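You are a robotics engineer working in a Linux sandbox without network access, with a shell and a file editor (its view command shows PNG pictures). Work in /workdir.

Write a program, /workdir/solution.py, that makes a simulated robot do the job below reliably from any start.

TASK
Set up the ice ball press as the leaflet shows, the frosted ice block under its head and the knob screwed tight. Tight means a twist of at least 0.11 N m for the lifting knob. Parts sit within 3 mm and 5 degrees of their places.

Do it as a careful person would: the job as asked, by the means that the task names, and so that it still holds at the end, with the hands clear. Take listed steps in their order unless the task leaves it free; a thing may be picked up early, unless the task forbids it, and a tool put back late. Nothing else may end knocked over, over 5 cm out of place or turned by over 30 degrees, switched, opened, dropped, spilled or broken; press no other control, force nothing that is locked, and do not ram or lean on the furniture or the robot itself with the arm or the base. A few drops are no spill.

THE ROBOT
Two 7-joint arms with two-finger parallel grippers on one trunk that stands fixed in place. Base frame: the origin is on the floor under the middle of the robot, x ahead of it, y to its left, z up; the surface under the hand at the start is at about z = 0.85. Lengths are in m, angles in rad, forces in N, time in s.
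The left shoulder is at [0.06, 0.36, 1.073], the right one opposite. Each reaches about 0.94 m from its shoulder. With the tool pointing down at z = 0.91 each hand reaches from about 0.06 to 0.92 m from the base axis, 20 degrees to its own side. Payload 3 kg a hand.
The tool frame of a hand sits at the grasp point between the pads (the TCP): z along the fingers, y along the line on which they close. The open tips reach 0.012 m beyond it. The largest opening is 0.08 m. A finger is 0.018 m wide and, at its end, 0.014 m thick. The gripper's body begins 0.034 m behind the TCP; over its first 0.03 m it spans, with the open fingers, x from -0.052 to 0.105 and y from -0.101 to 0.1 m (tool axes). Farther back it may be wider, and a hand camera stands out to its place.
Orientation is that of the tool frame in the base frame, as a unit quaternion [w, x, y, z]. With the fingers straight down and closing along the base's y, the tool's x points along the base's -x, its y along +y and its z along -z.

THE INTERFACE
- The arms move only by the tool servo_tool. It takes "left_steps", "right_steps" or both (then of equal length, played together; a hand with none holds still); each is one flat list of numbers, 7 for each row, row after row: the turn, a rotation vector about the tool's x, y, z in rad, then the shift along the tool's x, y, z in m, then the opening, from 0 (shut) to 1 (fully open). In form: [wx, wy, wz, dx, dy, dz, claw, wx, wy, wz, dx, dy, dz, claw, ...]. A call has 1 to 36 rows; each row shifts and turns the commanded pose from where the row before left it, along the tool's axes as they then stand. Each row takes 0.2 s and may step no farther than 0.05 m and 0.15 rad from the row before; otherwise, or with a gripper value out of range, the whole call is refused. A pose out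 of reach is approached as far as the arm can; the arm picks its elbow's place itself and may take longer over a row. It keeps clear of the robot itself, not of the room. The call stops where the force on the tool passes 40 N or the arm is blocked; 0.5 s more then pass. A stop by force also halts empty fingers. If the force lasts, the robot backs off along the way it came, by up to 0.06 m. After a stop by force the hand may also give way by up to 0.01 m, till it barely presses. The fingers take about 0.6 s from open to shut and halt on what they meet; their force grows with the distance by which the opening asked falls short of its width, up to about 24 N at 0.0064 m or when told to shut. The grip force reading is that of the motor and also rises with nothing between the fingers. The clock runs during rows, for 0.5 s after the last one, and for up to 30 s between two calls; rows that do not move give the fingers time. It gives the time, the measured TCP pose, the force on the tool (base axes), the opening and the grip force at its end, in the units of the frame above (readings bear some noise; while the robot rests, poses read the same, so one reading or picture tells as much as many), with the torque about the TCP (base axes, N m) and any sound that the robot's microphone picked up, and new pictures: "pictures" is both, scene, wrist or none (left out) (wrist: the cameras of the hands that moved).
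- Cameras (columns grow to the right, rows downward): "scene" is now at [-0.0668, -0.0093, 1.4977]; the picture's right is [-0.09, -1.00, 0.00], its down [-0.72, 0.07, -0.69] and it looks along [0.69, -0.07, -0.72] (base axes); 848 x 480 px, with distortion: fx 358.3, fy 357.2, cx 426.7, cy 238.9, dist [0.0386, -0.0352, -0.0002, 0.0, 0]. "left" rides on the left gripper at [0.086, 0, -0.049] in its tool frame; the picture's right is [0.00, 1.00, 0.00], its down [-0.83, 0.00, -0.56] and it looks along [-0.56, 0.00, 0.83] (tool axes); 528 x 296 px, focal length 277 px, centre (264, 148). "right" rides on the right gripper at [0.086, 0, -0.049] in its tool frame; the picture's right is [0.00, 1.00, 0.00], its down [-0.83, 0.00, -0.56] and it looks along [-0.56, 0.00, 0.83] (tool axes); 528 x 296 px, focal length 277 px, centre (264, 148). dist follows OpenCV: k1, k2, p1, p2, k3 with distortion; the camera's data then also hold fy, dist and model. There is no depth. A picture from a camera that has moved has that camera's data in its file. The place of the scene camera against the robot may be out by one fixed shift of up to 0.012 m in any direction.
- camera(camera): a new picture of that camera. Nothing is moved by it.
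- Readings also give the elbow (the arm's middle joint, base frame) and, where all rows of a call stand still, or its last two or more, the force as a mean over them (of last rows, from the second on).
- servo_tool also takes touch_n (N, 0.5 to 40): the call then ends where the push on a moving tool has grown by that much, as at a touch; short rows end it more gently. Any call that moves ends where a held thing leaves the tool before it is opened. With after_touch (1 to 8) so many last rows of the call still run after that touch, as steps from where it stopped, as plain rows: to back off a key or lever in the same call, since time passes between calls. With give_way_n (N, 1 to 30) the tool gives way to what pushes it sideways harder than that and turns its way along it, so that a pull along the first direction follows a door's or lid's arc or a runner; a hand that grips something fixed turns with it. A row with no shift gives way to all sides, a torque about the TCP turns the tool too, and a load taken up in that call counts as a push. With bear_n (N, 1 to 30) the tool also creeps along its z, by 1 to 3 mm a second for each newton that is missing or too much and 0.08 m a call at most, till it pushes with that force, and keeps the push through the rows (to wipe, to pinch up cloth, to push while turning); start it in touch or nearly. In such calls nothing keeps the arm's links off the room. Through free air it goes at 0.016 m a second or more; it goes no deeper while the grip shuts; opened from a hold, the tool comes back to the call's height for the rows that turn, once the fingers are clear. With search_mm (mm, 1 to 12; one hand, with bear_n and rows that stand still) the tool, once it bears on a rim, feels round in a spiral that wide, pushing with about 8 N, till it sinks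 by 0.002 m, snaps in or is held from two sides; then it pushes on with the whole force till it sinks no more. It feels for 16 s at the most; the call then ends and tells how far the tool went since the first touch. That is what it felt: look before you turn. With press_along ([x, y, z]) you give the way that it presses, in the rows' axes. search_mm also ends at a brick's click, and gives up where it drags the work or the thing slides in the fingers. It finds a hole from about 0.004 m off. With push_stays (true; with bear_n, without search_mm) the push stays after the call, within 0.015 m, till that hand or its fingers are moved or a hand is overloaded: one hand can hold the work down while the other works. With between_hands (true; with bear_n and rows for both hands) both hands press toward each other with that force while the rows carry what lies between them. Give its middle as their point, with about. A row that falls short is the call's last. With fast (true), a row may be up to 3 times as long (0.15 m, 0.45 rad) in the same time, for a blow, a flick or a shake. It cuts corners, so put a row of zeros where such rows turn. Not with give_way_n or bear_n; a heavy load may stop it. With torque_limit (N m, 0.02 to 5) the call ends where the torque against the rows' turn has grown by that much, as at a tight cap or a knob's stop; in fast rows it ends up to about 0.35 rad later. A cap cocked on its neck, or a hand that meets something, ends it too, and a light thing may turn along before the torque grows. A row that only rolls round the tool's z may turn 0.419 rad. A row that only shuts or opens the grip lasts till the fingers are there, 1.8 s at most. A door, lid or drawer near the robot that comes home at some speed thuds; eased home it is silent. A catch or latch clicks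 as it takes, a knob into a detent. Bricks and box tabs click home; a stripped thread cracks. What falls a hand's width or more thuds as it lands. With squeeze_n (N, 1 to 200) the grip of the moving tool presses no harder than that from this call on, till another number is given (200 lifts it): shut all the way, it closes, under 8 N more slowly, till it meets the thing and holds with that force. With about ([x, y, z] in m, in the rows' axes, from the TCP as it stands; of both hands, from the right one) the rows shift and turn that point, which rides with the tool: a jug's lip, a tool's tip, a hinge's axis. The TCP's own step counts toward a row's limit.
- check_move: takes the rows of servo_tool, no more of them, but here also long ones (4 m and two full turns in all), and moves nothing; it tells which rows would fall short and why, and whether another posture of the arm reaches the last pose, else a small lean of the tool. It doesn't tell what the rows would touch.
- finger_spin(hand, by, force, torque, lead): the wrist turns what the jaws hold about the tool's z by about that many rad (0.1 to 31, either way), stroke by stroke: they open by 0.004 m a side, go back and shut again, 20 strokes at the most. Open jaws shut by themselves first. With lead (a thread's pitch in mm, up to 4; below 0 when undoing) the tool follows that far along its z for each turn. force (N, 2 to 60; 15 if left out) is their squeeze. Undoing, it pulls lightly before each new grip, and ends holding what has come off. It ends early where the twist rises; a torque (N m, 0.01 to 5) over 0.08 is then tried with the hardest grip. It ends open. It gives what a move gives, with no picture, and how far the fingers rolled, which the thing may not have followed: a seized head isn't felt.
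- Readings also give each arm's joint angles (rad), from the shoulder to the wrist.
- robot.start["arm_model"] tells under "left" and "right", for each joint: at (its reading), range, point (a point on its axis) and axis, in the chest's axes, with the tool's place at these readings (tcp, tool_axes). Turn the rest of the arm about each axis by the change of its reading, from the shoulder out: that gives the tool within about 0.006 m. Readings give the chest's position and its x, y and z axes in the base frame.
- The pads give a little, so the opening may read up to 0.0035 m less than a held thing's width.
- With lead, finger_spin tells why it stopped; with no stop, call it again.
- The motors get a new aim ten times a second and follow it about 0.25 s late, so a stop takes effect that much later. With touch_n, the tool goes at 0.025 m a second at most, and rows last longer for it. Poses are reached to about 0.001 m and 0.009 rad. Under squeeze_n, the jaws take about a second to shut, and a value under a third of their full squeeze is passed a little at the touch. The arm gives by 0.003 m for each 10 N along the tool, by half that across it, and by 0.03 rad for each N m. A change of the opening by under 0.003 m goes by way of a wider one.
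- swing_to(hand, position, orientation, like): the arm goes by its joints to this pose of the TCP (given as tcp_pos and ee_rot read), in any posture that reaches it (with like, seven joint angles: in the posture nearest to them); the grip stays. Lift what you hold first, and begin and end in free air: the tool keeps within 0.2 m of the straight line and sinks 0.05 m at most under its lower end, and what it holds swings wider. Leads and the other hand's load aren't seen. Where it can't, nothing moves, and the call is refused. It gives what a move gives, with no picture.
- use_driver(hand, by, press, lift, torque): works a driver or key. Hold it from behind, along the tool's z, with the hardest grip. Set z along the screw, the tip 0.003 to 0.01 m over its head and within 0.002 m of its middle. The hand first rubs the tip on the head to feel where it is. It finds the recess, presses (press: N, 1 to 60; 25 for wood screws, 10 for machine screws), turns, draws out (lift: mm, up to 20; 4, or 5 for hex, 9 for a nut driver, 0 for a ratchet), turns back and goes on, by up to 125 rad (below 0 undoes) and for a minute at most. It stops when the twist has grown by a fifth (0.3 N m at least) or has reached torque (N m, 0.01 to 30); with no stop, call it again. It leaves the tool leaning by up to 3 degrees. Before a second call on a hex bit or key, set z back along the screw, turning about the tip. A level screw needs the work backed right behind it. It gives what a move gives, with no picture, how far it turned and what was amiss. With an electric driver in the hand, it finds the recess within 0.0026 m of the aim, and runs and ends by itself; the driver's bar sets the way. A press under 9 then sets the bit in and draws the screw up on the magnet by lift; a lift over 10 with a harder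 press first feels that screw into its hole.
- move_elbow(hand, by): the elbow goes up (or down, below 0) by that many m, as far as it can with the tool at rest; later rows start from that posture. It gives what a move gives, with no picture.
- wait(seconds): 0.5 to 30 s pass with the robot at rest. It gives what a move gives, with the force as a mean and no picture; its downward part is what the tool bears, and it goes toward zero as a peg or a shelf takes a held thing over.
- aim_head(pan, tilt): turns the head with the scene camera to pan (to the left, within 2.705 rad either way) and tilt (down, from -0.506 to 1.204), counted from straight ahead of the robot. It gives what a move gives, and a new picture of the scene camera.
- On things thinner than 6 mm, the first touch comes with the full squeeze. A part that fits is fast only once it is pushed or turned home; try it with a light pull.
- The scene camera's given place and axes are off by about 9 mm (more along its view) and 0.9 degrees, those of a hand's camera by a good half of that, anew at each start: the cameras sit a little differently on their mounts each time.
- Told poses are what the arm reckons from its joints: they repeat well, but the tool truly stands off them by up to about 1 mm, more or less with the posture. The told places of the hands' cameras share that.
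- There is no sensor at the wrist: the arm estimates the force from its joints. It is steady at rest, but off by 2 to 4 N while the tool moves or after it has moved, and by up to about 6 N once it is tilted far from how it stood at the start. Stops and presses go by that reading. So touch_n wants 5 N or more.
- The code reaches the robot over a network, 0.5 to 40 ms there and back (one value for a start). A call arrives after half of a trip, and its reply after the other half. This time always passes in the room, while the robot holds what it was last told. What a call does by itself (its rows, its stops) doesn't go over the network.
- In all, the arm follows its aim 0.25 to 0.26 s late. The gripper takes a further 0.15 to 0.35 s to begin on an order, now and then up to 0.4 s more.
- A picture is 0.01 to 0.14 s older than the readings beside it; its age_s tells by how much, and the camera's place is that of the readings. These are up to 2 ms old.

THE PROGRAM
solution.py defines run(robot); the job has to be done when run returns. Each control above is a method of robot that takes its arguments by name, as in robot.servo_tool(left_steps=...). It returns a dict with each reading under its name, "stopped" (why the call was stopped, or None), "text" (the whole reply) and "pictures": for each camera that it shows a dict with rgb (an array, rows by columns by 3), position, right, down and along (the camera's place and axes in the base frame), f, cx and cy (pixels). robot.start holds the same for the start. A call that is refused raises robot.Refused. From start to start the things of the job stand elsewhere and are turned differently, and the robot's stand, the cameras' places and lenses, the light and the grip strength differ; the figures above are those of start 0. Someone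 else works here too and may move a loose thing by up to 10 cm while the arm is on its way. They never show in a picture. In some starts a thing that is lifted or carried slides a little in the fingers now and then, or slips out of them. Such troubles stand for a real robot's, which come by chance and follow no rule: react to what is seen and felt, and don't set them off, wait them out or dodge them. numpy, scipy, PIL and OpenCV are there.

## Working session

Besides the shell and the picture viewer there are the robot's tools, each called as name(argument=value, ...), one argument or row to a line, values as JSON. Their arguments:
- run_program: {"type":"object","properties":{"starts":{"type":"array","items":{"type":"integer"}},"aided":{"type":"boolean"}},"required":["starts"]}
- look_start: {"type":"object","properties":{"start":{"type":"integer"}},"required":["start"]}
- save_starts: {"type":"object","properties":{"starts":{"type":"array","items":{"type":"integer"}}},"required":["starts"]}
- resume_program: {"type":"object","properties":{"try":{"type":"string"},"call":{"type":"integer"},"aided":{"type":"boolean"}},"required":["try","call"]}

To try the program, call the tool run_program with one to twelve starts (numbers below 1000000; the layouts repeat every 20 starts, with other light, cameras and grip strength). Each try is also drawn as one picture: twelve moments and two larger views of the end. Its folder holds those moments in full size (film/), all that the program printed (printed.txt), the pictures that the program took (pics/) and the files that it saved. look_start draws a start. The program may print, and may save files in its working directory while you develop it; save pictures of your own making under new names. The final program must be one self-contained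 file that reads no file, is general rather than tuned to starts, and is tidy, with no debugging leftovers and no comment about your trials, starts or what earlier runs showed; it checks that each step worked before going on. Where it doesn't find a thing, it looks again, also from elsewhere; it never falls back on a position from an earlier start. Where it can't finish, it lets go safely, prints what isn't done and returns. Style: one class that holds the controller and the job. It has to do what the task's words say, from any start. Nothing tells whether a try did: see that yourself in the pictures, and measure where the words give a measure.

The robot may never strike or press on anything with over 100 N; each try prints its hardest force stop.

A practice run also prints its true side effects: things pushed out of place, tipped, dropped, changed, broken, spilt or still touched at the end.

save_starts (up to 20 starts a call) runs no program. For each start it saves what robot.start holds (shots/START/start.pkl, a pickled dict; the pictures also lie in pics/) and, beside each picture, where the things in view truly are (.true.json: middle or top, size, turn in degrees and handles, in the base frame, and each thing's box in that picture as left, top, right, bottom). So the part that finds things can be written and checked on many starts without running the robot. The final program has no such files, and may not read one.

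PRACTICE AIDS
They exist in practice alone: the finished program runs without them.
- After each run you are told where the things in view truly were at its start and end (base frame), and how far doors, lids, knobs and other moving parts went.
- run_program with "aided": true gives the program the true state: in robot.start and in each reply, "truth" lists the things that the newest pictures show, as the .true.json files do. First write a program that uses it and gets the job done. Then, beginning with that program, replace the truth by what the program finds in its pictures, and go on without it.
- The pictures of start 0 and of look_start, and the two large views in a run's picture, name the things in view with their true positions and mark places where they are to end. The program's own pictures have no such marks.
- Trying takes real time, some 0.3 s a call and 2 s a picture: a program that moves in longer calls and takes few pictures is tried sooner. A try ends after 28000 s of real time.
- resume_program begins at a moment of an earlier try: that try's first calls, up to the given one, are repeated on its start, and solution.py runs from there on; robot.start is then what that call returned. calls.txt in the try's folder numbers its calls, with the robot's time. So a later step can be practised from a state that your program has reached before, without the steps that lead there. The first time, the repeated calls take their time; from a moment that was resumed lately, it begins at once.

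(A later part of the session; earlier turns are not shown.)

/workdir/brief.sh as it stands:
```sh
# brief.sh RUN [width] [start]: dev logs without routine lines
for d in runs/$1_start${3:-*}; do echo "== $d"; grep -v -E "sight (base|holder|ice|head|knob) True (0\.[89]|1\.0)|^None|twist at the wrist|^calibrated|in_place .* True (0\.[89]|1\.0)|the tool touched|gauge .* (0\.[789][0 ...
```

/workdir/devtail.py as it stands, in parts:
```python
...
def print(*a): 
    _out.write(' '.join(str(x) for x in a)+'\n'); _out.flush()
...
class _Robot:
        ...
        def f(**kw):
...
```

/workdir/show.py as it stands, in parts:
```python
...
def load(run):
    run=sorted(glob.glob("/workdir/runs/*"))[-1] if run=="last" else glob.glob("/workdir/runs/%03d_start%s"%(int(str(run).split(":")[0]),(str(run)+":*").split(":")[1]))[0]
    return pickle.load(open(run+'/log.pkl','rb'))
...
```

```bash
cd /workdir; sh brief.sh 038 170 '*' 70 | grep -v -E "height -?0\.[0-9]$|sight leaflet True|knob height 7"; cat > t29.py <<'E'
exec(open('/workdir/show.py').read())
for d in sorted(glob.glob('runs/%s_*'%sys.argv[1])):
    L=pickle.load(open(d+'/log.pkl','rb'))
    R=[l['read'] for l in L if l['read']]
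    print(d[5:],' '.join('%s elbow %.2f..%.2f j3 %.1f..%.1f'%(h[0],*[f([s*r[h+'_elbow'][1] for r in R]) for f in (min,max)],*[f([r[h+'_joint angles'][2] for r in R]) for f in (min,max)]) for h,s in (('left',1),('right',-1))))
E
python3 t29.py 038
```

```text
== runs/038_start43
  [4 swing_to t=6.7] ['[ 0.2 -0.8 -0.1  2.5 -0.1  1.4  0.1]->[-0.  -0.8  0.   2.5  0.   1.4  0. ]']
  [24 swing_to t=36.1] ['[-0.2 -0.8  0.2  2.5  0.2  1.4 -0.1]->[ 0.  -0.8  0.   2.5  0.   1.4  0. ]']
  [42 swing_to t=63.6] ['[-0.1  0.2  1.   1.6 -0.2  1.5 -0.2]->[ 0.2 -0.1  0.1  1.9  0.   1.4  0.3]']
  [44 swing_to t=67.0] ['[ 0.2 -0.8 -0.1  2.5 -0.1  1.4  0.1]->[-0.  -0.8  0.1  2.5  0.   1.4  0. ]']
  [69 servo_tool t=100.3] ['stopped in row 3 (left hand): the held thing left the tool; the commanded pose is now the measured one']
Trouble: the rod 1 slipped out of the fingers
#17 examine rod guess [422.0, 271.1, 913.0] -> err [-0.6, 0.3, -0.0] 0.0 tilt 0.7/0 truth [([0.422, 0.271, 0.913], 0), ([0.482, 0.275, 0.913], 0)]
ice height 1.4
  [221 swing_to t=285.0] ['[-0.1 -0.8  0.1  2.5  0.1  1.4 -0. ]->[-0.  -0.8  0.1  2.5  0.   1.4  0. ]']
#39 in_place head True 0.76
The press is set up and the knob is tight.
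== runs/038_start44
  [23 swing_to t=35.3] ['[-0.3 -0.8  0.3  2.5  0.2  1.4 -0.2]->[ 0.1 -0.8  0.   2.5  0.   1.4  0.1]']
  [46 swing_to t=67.3] ['[-0.1 -0.8  0.1  2.5  0.1  1.4 -0.1]->[ 0.1 -0.8  0.   2.5  0.   1.4  0.1]']
#19 in_place rod 2 True 0.78
  [127 swing_to t=172.8] ['[-0.1 -0.8  0.1  2.5  0.1  1.4 -0. ]->[ 0.1 -0.8  0.   2.5  0.   1.4  0.1]']
  [188 swing_to t=415.6] ['[-0.3 -0.8  0.3  2.5  0.2  1.4 -0.1]->[ 0.1 -0.8  0.   2.5  0.   1.4  0.1]']
  [196 swing_to t=426.5] ['[-0.1 -0.8  0.1  2.5  0.1  1.4 -0. ]->[ 0.1 -0.8  0.   2.5  0.   1.4  0.1]']
The press is set up and the knob is tight.
== runs/038_start46
  [23 swing_to t=35.5] ['[-0.3 -0.8  0.3  2.5  0.2  1.4 -0.1]->[ 0.1 -0.8 -0.   2.5 -0.   1.4  0.1]']
  [46 swing_to t=67.2] ['[-0.1 -0.8  0.2  2.5  0.1  1.4 -0. ]->[ 0.  -0.8  0.   2.5  0.   1.4  0. ]']
The press is set up and the knob is tight.
== runs/038_start51
  [23 swing_to t=35.1] ['[-0.2 -0.8  0.2  2.5  0.2  1.4 -0.1]->[ 0.1 -0.8 -0.   2.5 -0.   1.4  0.1]']
  [46 swing_to t=66.6] ['[-0.2 -0.8  0.2  2.5  0.1  1.4 -0.1]->[ 0.1 -0.8  0.   2.5  0.   1.4  0.1]']
#15 in_place rod 1 True 0.78
#19 in_place rod 2 True 0.77
#23 in_place ice True 0.72
knob height 13.1
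  [178 servo_tool t=257.0] ['the right tool went since the first touch: [-0.0052, -0.0008, -0.0031]']
knob height 10.1
The press is set up and the knob is tight.
== runs/038_start56
  [23 swing_to t=35.6] ['[-0.3 -0.8  0.2  2.5  0.2  1.4 -0.1]->[ 0.1 -0.8 -0.   2.5 -0.   1.4  0.1]']
  [46 swing_to t=69.4] ['[-0.2 -0.8  0.2  2.5  0.1  1.4 -0.1]->[ 0.1 -0.8 -0.   2.5 -0.   1.4  0.1]']
  [115 servo_tool t=165.7] ['stopped in row 1 (left hand): the held thing left the tool; the commanded pose is now the measured one']
Trouble: the ice slipped out of the fingers
#23 in_place rod 2 True 0.78
#23 in_place ice False 0.38
#28 examine ice guess [542.6, 133.1, 872.8] -> err [0.2, -0.7, 0.9] 0.0 tilt 2.4/0 truth [([0.542, 0.129, 0.872], 0)]
  [208 servo_tool t=291.4] ['heard: thud', 'stopped in row 8 (right hand): the held thing left the tool; the commanded pose is now the measured one']
Trouble: the head slipped out of the fingers
  [209 servo_tool t=292.1] ['stopped in row 1 (right hand): the held thing left the tool; the commanded pose is now the measured one']
#36 in_place head False 0.00
#41 examine head guess [546.8, -173.0, 872.8] -> err [0.6, 0.2, 0.7] -0.2 tilt 0.4/0 truth [([0.543, -0.173, 0.876], 0)]
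The press is set up and the knob is tight.
038_start43 l elbow 0.31..0.39 j3 -0.1..0.6 r elbow 0.28..0.36 j3 0.0..0.9
038_start44 l elbow 0.24..0.38 j3 -0.0..0.7 r elbow 0.31..0.38 j3 -0.0..0.5
038_start46 l elbow 0.25..0.39 j3 -0.0..0.8 r elbow 0.31..0.37 j3 0.0..0.6
038_start51 l elbow 0.27..0.39 j3 -0.0..0.7 r elbow 0.30..0.38 j3 -0.0..0.6
038_start56 l elbow 0.27..0.38 j3 -0.0..0.5 r elbow 0.26..0.39 j3 -0.0..0.5
```

```bash
cd /workdir && grep -B6 -A5 "knob height 13" runs/038_start51/dev.txt | cut -c1-150; grep -B4 -A3 "knob height 11" runs/034_start37/dev.txt | cut -c1-150; grep -h "gauge knob" runs/03[4578]*/dev.txt | cut -d' ' -f5- | cut -c1-120
```

```text
#26 r gauge head 0.74 err [-0.6, 0.6, -0.3] 0.4 tilt 0.0/0 true in tool [0.9, -0.3, 7.2] tilt 0
head height 0.3
#27 in_place head True 0.99
#28 r sight knob True 0.95 err [-0.1, -0.4, -0.7] -12.5 tilt 0.0/0
#30 r sight head True 1.00 err [0.3, 0.0, -0.2] -0.6 tilt 0.5/0
#30 r gauge knob 1.00 err [-2.1, -0.7, 1.6] -13.3 tilt 0.4/0 true in tool [0.5, 0.4, 9.5] tilt 0
knob height 13.1
  [178 servo_tool t=257.0] ['the right tool went since the first touch: [-0.0052, -0.0008, -0.0031]']
knob height 10.1
  [184 finger_spin t=428.1] ['stopped: the twist at the wrist rose to the torque asked for']
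#31 in_place head True 0.94
#31 in_place knob True 0.92
#28 in_place head True 1.00
#29 r sight knob True 0.96 err [-0.4, 0.3, -0.2] -13.7 tilt 0.0/0
#31 r sight head True 1.00 err [0.5, 0.2, 0.5] 0.4 tilt 0.7/0
#31 r gauge knob 0.94 err [-0.1, 0.5, -0.0] -13.7 tilt 0.2/0 true in tool [0.4, -0.3, 10.6] tilt 0
knob height 11.0
  [182 servo_tool t=272.3] ['the right tool went since the first touch: [-0.0034, 0.0024, -0.0026]']
knob height 8.4
  [186 finger_spin t=441.2] ['stopped: the twist at the wrist rose to the torque asked for']
0.85 err [0.5, 1.2, 0.0] -13.9 tilt 0.2/1 true in tool [-1.0, -0.0, 10.9] tilt 1
0.94 err [-0.2, 0.0, -1.1] 14.2 tilt 0.2/0 true in tool [-1.1, -0.1, 9.7] tilt 0
0.88 err [-0.5, -1.1, 2.1] -12.2 tilt 0.3/2 true in tool [0.0, -0.7, 12.1] tilt 2
0.94 err [-0.1, 0.5, -0.0] -13.7 tilt 0.2/0 true in tool [0.4, -0.3, 10.6] tilt 0
0.90 err [-0.4, -0.3, 1.5] 14.4 tilt 0.1/0 true in tool [-0.4, -0.4, 12.0] tilt 0
0.75 err [0.5, 1.2, -0.3] -12.7 tilt 2.5/2 true in tool [0.1, 0.2, 17.4] tilt 2
1.00 err [0.1, 0.4, -0.3] 13.4 tilt 0.4/0 true in tool [-0.0, -0.1, 10.3] tilt 0
0.98 err [-0.2, -0.1, -0.5] 14.1 tilt 0.0/0 true in tool [-0.2, 0.4, 10.2] tilt 0
0.74 err [-0.4, -0.1, 0.8] 14.4 tilt 0.2/0 true in tool [-0.7, -0.4, 11.0] tilt 0
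1.00 err [0.7, -0.4, -0.7] 13.8 tilt 0.1/0 true in tool [-1.1, 0.5, 9.7] tilt 0
1.00 err [-0.1, -0.2, -0.4] -15.0 tilt 0.3/0 true in tool [-0.0, -0.2, 10.1] tilt 0
0.98 err [-0.4, -0.1, -0.9] -14.4 tilt 0.4/0 true in tool [-0.7, 0.4, 9.4] tilt 0
1.00 err [1.1, 0.1, 0.1] 14.3 tilt 0.1/0 true in tool [-0.4, -0.6, 10.4] tilt 0
1.00 err [-0.0, -0.6, -0.0] 14.8 tilt 0.1/0 true in tool [-0.1, 0.2, 10.3] tilt 0
0.98 err [-0.7, -0.1, 0.5] 13.5 tilt 0.0/0 true in tool [-0.3, -0.6, 11.3] tilt 0
0.96 err [0.3, 0.6, -0.7] 14.4 tilt 0.3/0 true in tool [-0.5, -0.6, 9.7] tilt 0
0.92 err [-0.3, -0.4, -0.6] 14.9 tilt 0.3/0 true in tool [-0.5, 0.3, 9.8] tilt 0
1.00 err [0.9, 0.8, 0.5] 14.3 tilt 0.3/0 true in tool [-1.7, -0.2, 11.0] tilt 0
1.00 err [-2.1, -0.7, 1.6] -13.3 tilt 0.4/0 true in tool [0.5, 0.4, 9.5] tilt 0
0.81 err [-0.0, 0.5, 0.3] 14.9 tilt 0.1/0 true in tool [-0.1, 0.0, 11.0] tilt 0
```

run_program(
  starts=[49,50,52,53,54,55,57,58,59,60],
  aided=true,
)

```text
start 49: the program ran to its end; ended at 475 s after 245 calls; force stops 0; side effects: none; picture: runs/039_start49/film.png
truly, at the start (base frame, m): ice press base middle [0.516, 0.06, 0.878], turned 83.0 degrees; guide rod middle [0.437, 0.225, 0.913], turned -75.0 degrees; guide rod middle [0.495, 0.241, 0.913], turned -75.0 degrees; frosted ice block middle [0.398, 0.046, 0.872], turned -107.0 degrees; press head middle [0.507, -0.116, 0.876], turned -57.0 degrees; lifting knob middle [0.404, -0.066, 0.865], turned 169.0 degrees; kettle lid middle [0.659, -0.465, 1.125], turned to -0.0 degrees (shut 0.0, open 82.0); leaflet middle [0.715, 0.027, 0.983], turned -91.0 degrees; rod holder middle [0.466, 0.233, 0.865], turned -75.0 degrees; kettle middle [0.658, -0.493, 1.024], turned -90.0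 degrees; mug middle [0.398, -0.4, 0.957], turned -120.0 degrees; kettle base middle [0.658, -0.462, 0.921], turned -90.0 degrees; kettle switch middle [0.562, -0.517, 0.948], turned to 0.0 degrees (shut 0.0, open 14.0)
truly, at the end (base frame, m): ice press base middle [0.516, 0.06, 0.878], turned 83.0 degrees; guide rod middle [0.511, 0.024, 0.937], turned -65.0 degrees; guide rod middle [0.521, 0.096, 0.937], turned -64.0 degrees; frosted ice block middle [0.516, 0.06, 0.925], turned 166.0 degrees; press head middle [0.516, 0.061, 0.97], turned -99.0 degrees; lifting knob middle [0.516, 0.061, 1.001], turned 117.0 degrees; mug middle [0.398, -0.4, 0.957], turned -120.0 degrees; rod holder middle [0.466, 0.232, 0.865], turned -75.0 degrees; kettle lid middle [0.659, -0.465, 1.125], turned to -0.0 degrees (shut 0.0, open 82.0); kettle switch middle [0.562, -0.517, 0.948], turned to 0.0 degrees (shut 0.0, open 14.0); mug middle [0.438, -0.7, 0.957], turned -70.0 degrees
truly, parts that move: kettle lid turns from 0 (shut) to 82 (open) degrees: -0 at the start, -0 to -0 on the way, -0 at the end; kettle switch turns from 0 (shut) to 14 (open) degrees: 0 at the start, 0 to 0 on the way, 0 at the end

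start 50: the program ran to its end; ended at 526 s after 260 calls; force stops 0; side effects: none; picture: runs/039_start50/film.png
truly, at the start (base frame, m): ice press base middle [0.65, 0.071, 0.878], turned -6.0 degrees; guide rod middle [0.58, 0.294, 0.913], turned -94.0 degrees; guide rod middle [0.64, 0.29, 0.913], turned -94.0 degrees; frosted ice block middle [0.592, -0.134, 0.872], turned 75.0 degrees; press head middle [0.71, -0.093, 0.876], turned 0.0 degrees; lifting knob middle [0.581, -0.048, 0.865], turned 75.0 degrees; mug middle [0.548, -0.35, 0.957], turned -120.0 degrees; rod holder middle [0.61, 0.292, 0.865], turned -94.0 degrees; kettle lid middle [0.809, -0.415, 1.125], turned to -0.0 degrees (shut 0.0, open 82.0); kettle switch middle [0.712, -0.467, 0.948], turned to 0.0 degrees (shut 0.0, open 14.0); kettle middle [0.808, -0.443, 1.024], turned -90.0 degrees; kettle base middle [0.808, -0.412, 0.921], turned -90.0 degrees
truly, at the end (base frame, m): ice press base middle [0.65, 0.07, 0.878], turned -6.0 degrees; guide rod middle [0.614, 0.074, 0.937], turned -174.0 degrees; guide rod middle [0.686, 0.067, 0.937], turned -175.0 degrees; frosted ice block middle [0.649, 0.071, 0.925], turned 38.0 degrees; press head middle [0.649, 0.071, 0.97], turned -6.0 degrees; lifting knob middle [0.649, 0.071, 1.001], turned 129.0 degrees; mug middle [0.548, -0.35, 0.957], turned -120.0 degrees
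truly, parts that move: kettle lid turns from 0 (shut) to 82 (open) degrees: -0 at the start, -0 to -0 on the way, -0 at the end; kettle switch turns from 0 (shut) to 14 (open) degrees: 0 at the start, 0 to 0 on the way, 0 at the end

start 52: the program ran to its end; ended at 499 s after 255 calls; force stops 0; side effects: none; picture: runs/039_start52/film.png
truly, at the start (base frame, m): ice press base middle [0.581, 0.027, 0.878], turned -137.0 degrees; guide rod middle [0.557, 0.199, 0.913], turned -101.0 degrees; guide rod middle [0.616, 0.187, 0.913], turned -101.0 degrees; frosted ice block middle [0.423, 0.182, 0.872], turned 169.0 degrees; press head middle [0.609, -0.185, 0.876], turned 41.0 degrees; lifting knob middle [0.485, -0.223, 0.865], turned -179.0 degrees; rod holder middle [0.587, 0.193, 0.865], turned -101.0 degrees; mug middle [0.448, -0.45, 0.957], turned -120.0 degrees; kettle lid middle [0.709, -0.515, 1.125], turned to -0.0 degrees (shut 0.0, open 82.0); leaflet middle [0.799, -0.02, 0.983], turned -90.0 degrees
truly, at the end (base frame, m): ice press base middle [0.581, 0.027, 0.878], turned -137.0 degrees; guide rod middle [0.608, 0.051, 0.937], turned -127.0 degrees; guide rod middle [0.554, 0.002, 0.937], turned -160.0 degrees; frosted ice block middle [0.581, 0.026, 0.925], turned -132.0 degrees; press head middle [0.581, 0.026, 0.97], turned 41.0 degrees; lifting knob middle [0.581, 0.026, 1.001], turned 176.0 degrees; mug middle [0.448, -0.45, 0.957], turned -120.0 degrees
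truly, parts that move: kettle lid turns from 0 (shut) to 82 (open) degrees: -0 at the start, -0 to -0 on the way, -0 at the end; kettle switch turns from 0 (shut) to 14 (open) degrees: 0 at the start, 0 to 0 on the way, 0 at the end

start 53: the program ran to its end; ended at 476 s after 227 calls; force stops 0; side effects: none; picture: runs/039_start53/film.png
truly, at the start (base frame, m): ice press base middle [0.46, 0.016, 0.878], turned 177.0 degrees; guide rod middle [0.482, 0.142, 0.913], turned -74.0 degrees; guide rod middle [0.54, 0.158, 0.913], turned -74.0 degrees; frosted ice block middle [0.423, 0.238, 0.872], turned 57.0 degrees; press head middle [0.56, -0.124, 0.876], turned -96.0 degrees; lifting knob middle [0.451, -0.115, 0.865], turned 93.0 degrees; kettle lid middle [0.659, -0.465, 1.125], turned to -0.0 degrees (shut 0.0, open 82.0); rod holder middle [0.511, 0.15, 0.865], turned -74.0 degrees; kettle middle [0.658, -0.493, 1.024], turned -90.0 degrees; kettle base middle [0.658, -0.462, 0.921], turned -90.0 degrees; leaflet middle [0.723, 0.076, 0.983], turned -89.0 degrees; mug middle [0.398, -0.4, 0.957], turned -120.0 degrees; kettle switch middle [0.561, -0.517, 0.948], turned to 0.0 degrees (shut 0.0, open 14.0)
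truly, at the end (base frame, m): ice press base middle [0.46, 0.016, 0.878], turned 177.0 degrees; guide rod middle [0.495, 0.013, 0.937], turned -150.0 degrees; guide rod middle [0.424, 0.018, 0.937], turned -150.0 degrees; frosted ice block middle [0.459, 0.016, 0.925], turned 75.0 degrees; press head middle [0.459, 0.015, 0.97], turned -5.0 degrees; lifting knob middle [0.459, 0.015, 1.001], turned 132.0 degrees; mug middle [0.398, -0.4, 0.957], turned -120.0 degrees; kettle lid middle [0.659, -0.465, 1.125], turned to -0.0 degrees (shut 0.0, open 82.0); kettle switch middle [0.561, -0.517, 0.948], turned to 0.0 degrees (shut 0.0, open 14.0); mug middle [0.438, -0.7, 0.957], turned -70.0 degrees
truly, parts that move: kettle lid turns from 0 (shut) to 82 (open) degrees: -0 at the start, -0 to -0 on the way, -0 at the end; kettle switch turns from 0 (shut) to 14 (open) degrees: 0 at the start, 0 to 0 on the way, 0 at the end

start 54: the program ran to its end; ended at 451 s after 214 calls; force stops 0; side effects: none; picture: runs/039_start54/film.png
truly, at the start (base frame, m): ice press base middle [0.457, -0.065, 0.878], turned 176.0 degrees; guide rod middle [0.479, 0.2, 0.913], turned -101.0 degrees; guide rod middle [0.538, 0.189, 0.913], turned -101.0 degrees; frosted ice block middle [0.518, 0.095, 0.872], turned -104.0 degrees; press head middle [0.416, -0.205, 0.876], turned 103.0 degrees; lifting knob middle [0.594, -0.044, 0.865], turned 96.0 degrees; kettle lid middle [0.659, -0.515, 1.125], turned to -0.0 degrees (shut 0.0, open 82.0); rod holder middle [0.508, 0.194, 0.865], turned -101.0 degrees; kettle middle [0.658, -0.543, 1.024], turned -90.0 degrees; mug middle [0.398, -0.45, 0.957], turned -120.0 degrees; kettle base middle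 [0.658, -0.512, 0.921], turned -90.0 degrees; leaflet middle [0.749, -0.02, 0.983], turned -90.0 degrees; kettle switch middle [0.561, -0.567, 0.948], turned to 0.0 degrees (shut 0.0, open 14.0)
truly, at the end (base frame, m): ice press base middle [0.456, -0.065, 0.878], turned 176.0 degrees; guide rod middle [0.421, -0.063, 0.937], turned 176.0 degrees; guide rod middle [0.492, -0.068, 0.937], turned 176.0 degrees; frosted ice block middle [0.456, -0.064, 0.925], turned -93.0 degrees; press head middle [0.456, -0.065, 0.97], turned -5.0 degrees; lifting knob middle [0.456, -0.065, 1.001], turned 40.0 degrees; mug middle [0.398, -0.45, 0.957], turned -120.0 degrees; kettle lid middle [0.659, -0.515, 1.125], turned to -0.0 degrees (shut 0.0, open 82.0); kettle switch middle [0.561, -0.567, 0.948], turned to 0.0 degrees (shut 0.0, open 14.0); rod holder middle [0.508, 0.194, 0.865], turned -101.0 degrees
truly, parts that move: kettle lid turns from 0 (shut) to 82 (open) degrees: -0 at the start, -0 to -0 on the way, -0 at the end; kettle switch turns from 0 (shut) to 14 (open) degrees: 0 at the start, 0 to 0 on the way, 0 at the end

start 55: the program ran to its end; ended at 520 s after 254 calls; force stops 0; side effects: none; picture: runs/039_start55/film.png
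truly, at the start (base frame, m): ice press base middle [0.526, -0.053, 0.878], turned -65.0 degrees; guide rod middle [0.487, 0.161, 0.913], turned -60.0 degrees; guide rod middle [0.539, 0.19, 0.913], turned -60.0 degrees; frosted ice block middle [0.395, -0.037, 0.872], turned 72.0 degrees; press head middle [0.347, 0.078, 0.876], turned -172.0 degrees; lifting knob middle [0.406, -0.201, 0.865], turned 138.0 degrees; leaflet middle [0.73, 0.023, 0.983], turned -92.0 degrees; kettle lid middle [0.659, -0.465, 1.125], turned to -0.0 degrees (shut 0.0, open 82.0); mug middle [0.398, -0.4, 0.957], turned -120.0 degrees; rod holder middle [0.513, 0.175, 0.865], turned -60.0 degrees; kettle middle [0.658, -0.493, 1.024], turned -90.0 degrees; kettle base middle [0.658, -0.462, 0.921], turned -90.0 degrees; kettle switch middle [0.562, -0.517, 0.948], turned to 0.0 degrees (shut 0.0, open 14.0)
truly, at the end (base frame, m): ice press base middle [0.526, -0.054, 0.878], turned -65.0 degrees; guide rod middle [0.541, -0.086, 0.937], turned -9.0 degrees; guide rod middle [0.511, -0.021, 0.937], turned -8.0 degrees; frosted ice block middle [0.525, -0.055, 0.925], turned 171.0 degrees; press head middle [0.525, -0.054, 0.97], turned 115.0 degrees; lifting knob middle [0.525, -0.054, 1.001], turned -138.0 degrees; mug middle [0.398, -0.4, 0.957], turned -120.0 degrees; kettle lid middle [0.659, -0.465, 1.125], turned to -0.0 degrees (shut 0.0, open 82.0); kettle switch middle [0.562, -0.517, 0.948], turned to 0.0 degrees (shut 0.0, open 14.0); rod holder middle [0.513, 0.175, 0.865], turned -60.0 degrees; mug middle [0.438, -0.7, 0.957], turned -70.0 degrees
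truly, parts that move: kettle lid turns from 0 (shut) to 82 (open) degrees: -0 at the start, -0 to -0 on the way, -0 at the end; kettle switch turns from 0 (shut) to 14 (open) degrees: 0 at the start, 0 to 0 on the way, 0 at the end; under counter fridge door turns from 0 (shut) to 112 (open) degrees: 0 at the start, 0 to 0 on the way, 0 at the end

start 57: the program ran to its end; ended at 576 s after 299 calls; force stops 0; side effects: none; picture: runs/039_start57/film.png
truly, at the start (base frame, m): ice press base middle [0.5, 0.074, 0.878], turned -21.0 degrees; guide rod middle [0.504, 0.293, 0.913], turned -90.0 degrees; guide rod middle [0.564, 0.293, 0.913], turned -90.0 degrees; frosted ice block middle [0.415, 0.215, 0.872], turned -171.0 degrees; press head middle [0.535, -0.093, 0.876], turned -124.0 degrees; lifting knob middle [0.387, -0.066, 0.865], turned 4.0 degrees; kettle lid middle [0.659, -0.415, 1.125], turned to -0.0 degrees (shut 0.0, open 82.0); rod holder middle [0.534, 0.293, 0.865], turned -90.0 degrees; kettle middle [0.658, -0.443, 1.024], turned -90.0 degrees; leaflet middle [0.722, 0.113, 0.983], turned -91.0 degrees; kettle base middle [0.658, -0.412, 0.921], turned -90.0 degrees; mug middle [0.398, -0.35, 0.957], turned -120.0 degrees; kettle switch middle [0.562, -0.467, 0.948], turned to 0.0 degrees (shut 0.0, open 14.0)
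truly, at the end (base frame, m): ice press base middle [0.5, 0.074, 0.878], turned -21.0 degrees; guide rod middle [0.534, 0.061, 0.937], turned 170.0 degrees; guide rod middle [0.467, 0.087, 0.937], turned 170.0 degrees; frosted ice block middle [0.501, 0.074, 0.925], turned -178.0 degrees; press head middle [0.501, 0.074, 0.97], turned 157.0 degrees; lifting knob middle [0.501, 0.074, 1.001], turned 11.0 degrees; mug middle [0.398, -0.35, 0.957], turned -120.0 degrees; kettle lid middle [0.659, -0.415, 1.125], turned to -0.0 degrees (shut 0.0, open 82.0); kettle switch middle [0.562, -0.467, 0.948], turned to 0.0 degrees (shut 0.0, open 14.0); mug middle [0.438, -0.65, 0.957], turned -70.0 degrees; rod holder middle [0.534, 0.293, 0.865], turned -90.0 degrees; kettle middle [0.658, -0.443, 1.024], turned -90.0 degrees
truly, parts that move: kettle lid turns from 0 (shut) to 82 (open) degrees: -0 at the start, -0 to -0 on the way, -0 at the end; kettle switch turns from 0 (shut) to 14 (open) degrees: 0 at the start, 0 to 0 on the way, 0 at the end

start 58: the program ran to its end; ended at 613 s after 497 calls; force stops 0; side effects: none; picture: runs/039_start58/film.png
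truly, at the start (base frame, m): ice press base middle [0.467, -0.072, 0.878], turned -170.0 degrees; guide rod middle [0.582, 0.103, 0.913], turned -97.0 degrees; guide rod middle [0.642, 0.096, 0.913], turned -97.0 degrees; frosted ice block middle [0.479, 0.05, 0.872], turned -153.0 degrees; press head middle [0.515, -0.23, 0.876], turned 117.0 degrees; lifting knob middle [0.609, -0.073, 0.865], turned -88.0 degrees; mug middle [0.448, -0.5, 0.957], turned -120.0 degrees; kettle lid middle [0.709, -0.565, 1.125], turned to -0.0 degrees (shut 0.0, open 82.0); rod holder middle [0.612, 0.1, 0.865], turned -97.0 degrees; kettle middle [0.708, -0.593, 1.024], turned -90.0 degrees; kettle switch middle [0.611, -0.617, 0.948], turned to 0.0 degrees (shut 0.0, open 14.0); leaflet middle [0.801, -0.06, 0.983], turned -90.0 degrees; kettle base middle [0.708, -0.562, 0.921], turned -90.0 degrees
truly, at the end (base frame, m): ice press base middle [0.467, -0.072, 0.878], turned -170.0 degrees; guide rod middle [0.502, -0.066, 0.937], turned -161.0 degrees; guide rod middle [0.431, -0.079, 0.937], turned -155.0 degrees; frosted ice block middle [0.467, -0.072, 0.925], turned -113.0 degrees; press head middle [0.466, -0.072, 0.97], turned -170.0 degrees; lifting knob middle [0.475, -0.246, 0.866], turned 125.0 degrees; mug middle [0.448, -0.5, 0.957], turned -120.0 degrees
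truly, parts that move: kettle lid turns from 0 (shut) to 82 (open) degrees: -0 at the start, -0 to -0 on the way, -0 at the end; kettle switch turns from 0 (shut) to 14 (open) degrees: 0 at the start, 0 to 0 on the way, 0 at the end

start 59: the program ran to its end; ended at 474 s after 232 calls; force stops 0; side effects: none; picture: runs/039_start59/film.png
truly, at the start (base frame, m): ice press base middle [0.45, 0.155, 0.878], turned 13.0 degrees; guide rod middle [0.469, 0.276, 0.913], turned -70.0 degrees; guide rod middle [0.525, 0.297, 0.913], turned -70.0 degrees; frosted ice block middle [0.625, 0.1, 0.872], turned -79.0 degrees; press head middle [0.393, -0.074, 0.876], turned 169.0 degrees; lifting knob middle [0.544, -0.101, 0.865], turned -143.0 degrees; kettle lid middle [0.709, -0.415, 1.125], turned to -0.0 degrees (shut 0.0, open 82.0); leaflet middle [0.793, 0.086, 0.983], turned -89.0 degrees; kettle middle [0.708, -0.443, 1.024], turned -90.0 degrees; mug middle [0.448, -0.35, 0.957], turned -120.0 degrees; kettle base middle [0.708, -0.412, 0.921], turned -90.0 degrees; rod holder middle [0.497, 0.287, 0.865], turned -70.0 degrees; kettle switch middle [0.612, -0.467, 0.948], turned to 0.0 degrees (shut 0.0, open 14.0)
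truly, at the end (base frame, m): ice press base middle [0.45, 0.155, 0.878], turned 13.0 degrees; guide rod middle [0.414, 0.147, 0.937], turned -134.0 degrees; guide rod middle [0.485, 0.163, 0.937], turned -120.0 degrees; frosted ice block middle [0.45, 0.155, 0.925], turned -52.0 degrees; press head middle [0.45, 0.155, 0.97], turned -169.0 degrees; lifting knob middle [0.45, 0.155, 1.001], turned -95.0 degrees; mug middle [0.448, -0.35, 0.957], turned -120.0 degrees; rod holder middle [0.497, 0.286, 0.865], turned -70.0 degrees; kettle switch middle [0.612, -0.467, 0.948], turned to 0.0 degrees (shut 0.0, open 14.0); mug middle [0.488, -0.65, 0.957], turned -70.0 degrees; kettle lid middle [0.709, -0.415, 1.125], turned to -0.0 degrees (shut 0.0, open 82.0)
truly, parts that move: kettle lid turns from 0 (shut) to 82 (open) degrees: -0 at the start, -0 to -0 on the way, -0 at the end; kettle switch turns from 0 (shut) to 14 (open) degrees: 0 at the start, 0 to 0 on the way, 0 at the end

start 60: the program ran to its end; ended at 443 s after 211 calls; force stops 0; side effects: none; picture: runs/039_start60/film.png
truly, at the start (base frame, m): ice press base middle [0.567, -0.059, 0.878], turned -78.0 degrees; guide rod middle [0.563, 0.139, 0.913], turned -77.0 degrees; guide rod middle [0.621, 0.152, 0.913], turned -77.0 degrees; frosted ice block middle [0.447, 0.078, 0.872], turned -124.0 degrees; press head middle [0.629, -0.23, 0.876], turned -89.0 degrees; lifting knob middle [0.495, -0.196, 0.865], turned 86.0 degrees; mug middle [0.448, -0.5, 0.957], turned -120.0 degrees; rod holder middle [0.592, 0.145, 0.865], turned -77.0 degrees; leaflet middle [0.792, -0.068, 0.983], turned -86.0 degrees; kettle lid middle [0.709, -0.565, 1.125], turned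 to -0.0 degrees (shut 0.0, open 82.0); kettle middle [0.708, -0.593, 1.024], turned -90.0 degrees; kettle base middle [0.708, -0.562, 0.921], turned -90.0 degrees; kettle switch middle [0.611, -0.617, 0.948], turned to 0.0 degrees (shut 0.0, open 14.0)
truly, at the end (base frame, m): ice press base middle [0.567, -0.059, 0.878], turned -78.0 degrees; guide rod middle [0.574, -0.094, 0.937], turned -45.0 degrees; guide rod middle [0.559, -0.024, 0.937], turned -45.0 degrees; frosted ice block middle [0.567, -0.058, 0.925], turned 170.0 degrees; press head middle [0.566, -0.059, 0.97], turned -79.0 degrees; lifting knob middle [0.566, -0.059, 1.001], turned 57.0 degrees; mug middle [0.448, -0.5, 0.957], turned -120.0 degrees
truly, parts that move: kettle lid turns from 0 (shut) to 82 (open) degrees: -0 at the start, -0 to -0 on the way, -0 at the end; kettle switch turns from 0 (shut) to 14 (open) degrees: 0 at the start, 0 to 0 on the way, 0 at the end
```

```bash
cd /workdir; cat > q.sh <<'E'
# q.sh RUN [start]: only the notable lines
sh brief.sh $1 ${3:-165} "${2:-*}" 200 | grep -v -E "height -?[01]\.[0-9]$|sight leaflet True|knob height [78]|swing_to|in_place .* True|in_place .* False 0\.[0-4]|^The press is|gauge head 0\.[56]" | sed 's/; the commanded pose is now the measured one//; s/stopped in row//'
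E
sh q.sh 039 | head -80
```

```text
== runs/039_start49
  [85 servo_tool t=115.3] [' 3 (left hand): the held thing left the tool']
Trouble: the rod 2 slipped out of the fingers
#22 examine rod guess [495.0, 241.1, 912.9] -> err [0.8, 0.0, -0.2] 0.0 tilt 4.6/5 truth [([0.511, 0.024, 0.937], 0), ([0.494, 0.237, 0.913], 5)]
== runs/039_start50
Trouble: the knob is no longer between the fingers
#31 r sight knob False 0.00 err [41.1, 86.8, 0.6] -5.6 tilt 0.0/0
Trouble: the knob is not where it was
#37 examine knob guess [537.0, -132.5, 872.6] -> err [-0.9, 0.4, -1.6] -13.2 tilt 0.6/0 truth [([0.539, -0.135, 0.865], 0)]
knob height 5.8
== runs/039_start52
  [63 servo_tool t=85.8] [' 2 (left hand): the held thing left the tool']
Trouble: the rod 1 slipped out of the fingers
#17 examine rod guess [616.1, 187.8, 913.6] -> err [-0.5, -0.0, 0.5] 0.0 tilt 3.8/4 truth [([0.557, 0.199, 0.913], 0), ([0.616, 0.184, 0.913], 4)]
== runs/039_start53
Trouble: the left hand met something on its way down
== runs/039_start54
== runs/039_start55
rod 2 height 22.3
ice height 4.8
#32 r gauge knob 0.69 err [0.9, 0.1, -0.1] 13.0 tilt 4.8/4 true in tool [0.8, -0.2, 14.2] tilt 4
knob height 11.6
  [213 servo_tool t=301.2] ['the right tool went since the first touch: [-0.0012, -0.0019, -0.0039]']
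== runs/039_start57
  [69 servo_tool t=96.8] [' 3 (left hand): the held thing left the tool']
Trouble: the rod 1 slipped out of the fingers
#17 examine rod guess [504.2, 293.3, 913.4] -> err [0.4, -0.5, 0.4] 0.0 tilt 0.7/0 truth [([0.504, 0.294, 0.913], 0), ([0.564, 0.293, 0.913], 0)]
rod 2 height 22.2
  [198 servo_tool t=263.9] [' 8 (left hand): the held thing left the tool']
Trouble: the head slipped out of the fingers
#37 examine head guess [585.1, -67.8, 872.4] -> err [0.4, 0.9, 0.8] 0.1 tilt 0.4/0 truth [([0.585, -0.067, 0.876], 0)]
knob height 10.5
  [280 servo_tool t=383.7] ['the right tool went since the first touch: [0.0, -0.0017, -0.0004]']
== runs/039_start58
  [104 servo_tool t=136.4] [' 3 (left hand): the held thing left the tool']
Trouble: the rod 2 slipped out of the fingers
#21 examine rod guess [581.2, 103.0, 913.6] -> err [-0.8, -0.4, 0.6] 0.0 tilt 0.8/0 truth [([0.582, 0.103, 0.913], 0), ([0.431, -0.079, 0.937], 0)]
  [227 servo_tool t=308.8] ['heard: thud', ' 12 (right hand): the held thing left the tool']
Trouble: the knob slipped out of the fingers
#41 examine knob guess [599.3, -145.5, 872.6] -> err [-0.1, 1.0, 1.3] 2.7 tilt 179.0/180 truth [([0.608, -0.149, 0.865], 180)]
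set down right pitch 0.97 yaw -0.20 [458.0, -242.6, 944.4] elbow [0.248, -0.37, 1.3401]
#46 examine knob guess [468.8, -244.2, 872.6] -> err [-4.0, 1.7, -5.8] -5.8 tilt 2.7/64 truth [([0.475, -0.246, 0.866], 64)]
#47 r sight knob True 0.78 err [-3.7, 3.0, -5.8] 12.9 tilt 2.7/64
#48 r sight knob True 0.62 err [-3.4, 3.6, -5.9] -9.1 tilt 2.7/64
#49 r sight knob True 0.67 err [-6.7, 1.4, -0.4] 13.0 tilt 0.0/64
#50 r sight knob False 0.52 err [-6.7, 1.4, -0.4] 13.0 tilt 0.0/64
Trouble: the knob is not where it was
#56 examine knob guess [468.7, -244.6, 872.6] -> err [-4.4, 2.0, -5.2] 10.0 tilt 0.6/64 truth [([0.475, -0.246, 0.866], 64)]
#57 r sight knob True 0.68 err [-3.3, 3.2, -5.2] -10.3 tilt 0.6/64
Trouble: the knob is no longer between the fingers
#60 r sight knob False 0.44 err [-3.3, 3.2, -5.2] -10.3 tilt 0.6/64
Trouble: the knob is not where it was
#66 examine knob guess [468.8, -244.4, 872.6] -> err [-4.0, 1.8, -5.6] 11.6 tilt 2.1/64 truth [([0.475, -0.246, 0.866], 64)]
#67 r sight knob True 0.64 err [-3.2, 3.5, -5.6] -12.4 tilt 2.1/64
Trouble: the knob is no longer between the fingers
#71 r sight knob False 0.00 err [-138.0, -0.7, -0.4] 7.7 tilt 0.0/64
Trouble: the knob is not where it was
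#77 examine knob guess [464.8, -244.2, 872.6] -> err [-4.0, 2.4, -6.5] -13.3 tilt 2.7/64 truth [([0.475, -0.246, 0.866], 64)]
#78 r sight knob False 0.41 err [-4.0, 2.4, -6.5] -13.3 tilt 2.7/64
Trouble: the knob is not where it was
Not done: the knob is not in place; the knob is not tight
== runs/039_start59
== runs/039_start60
```

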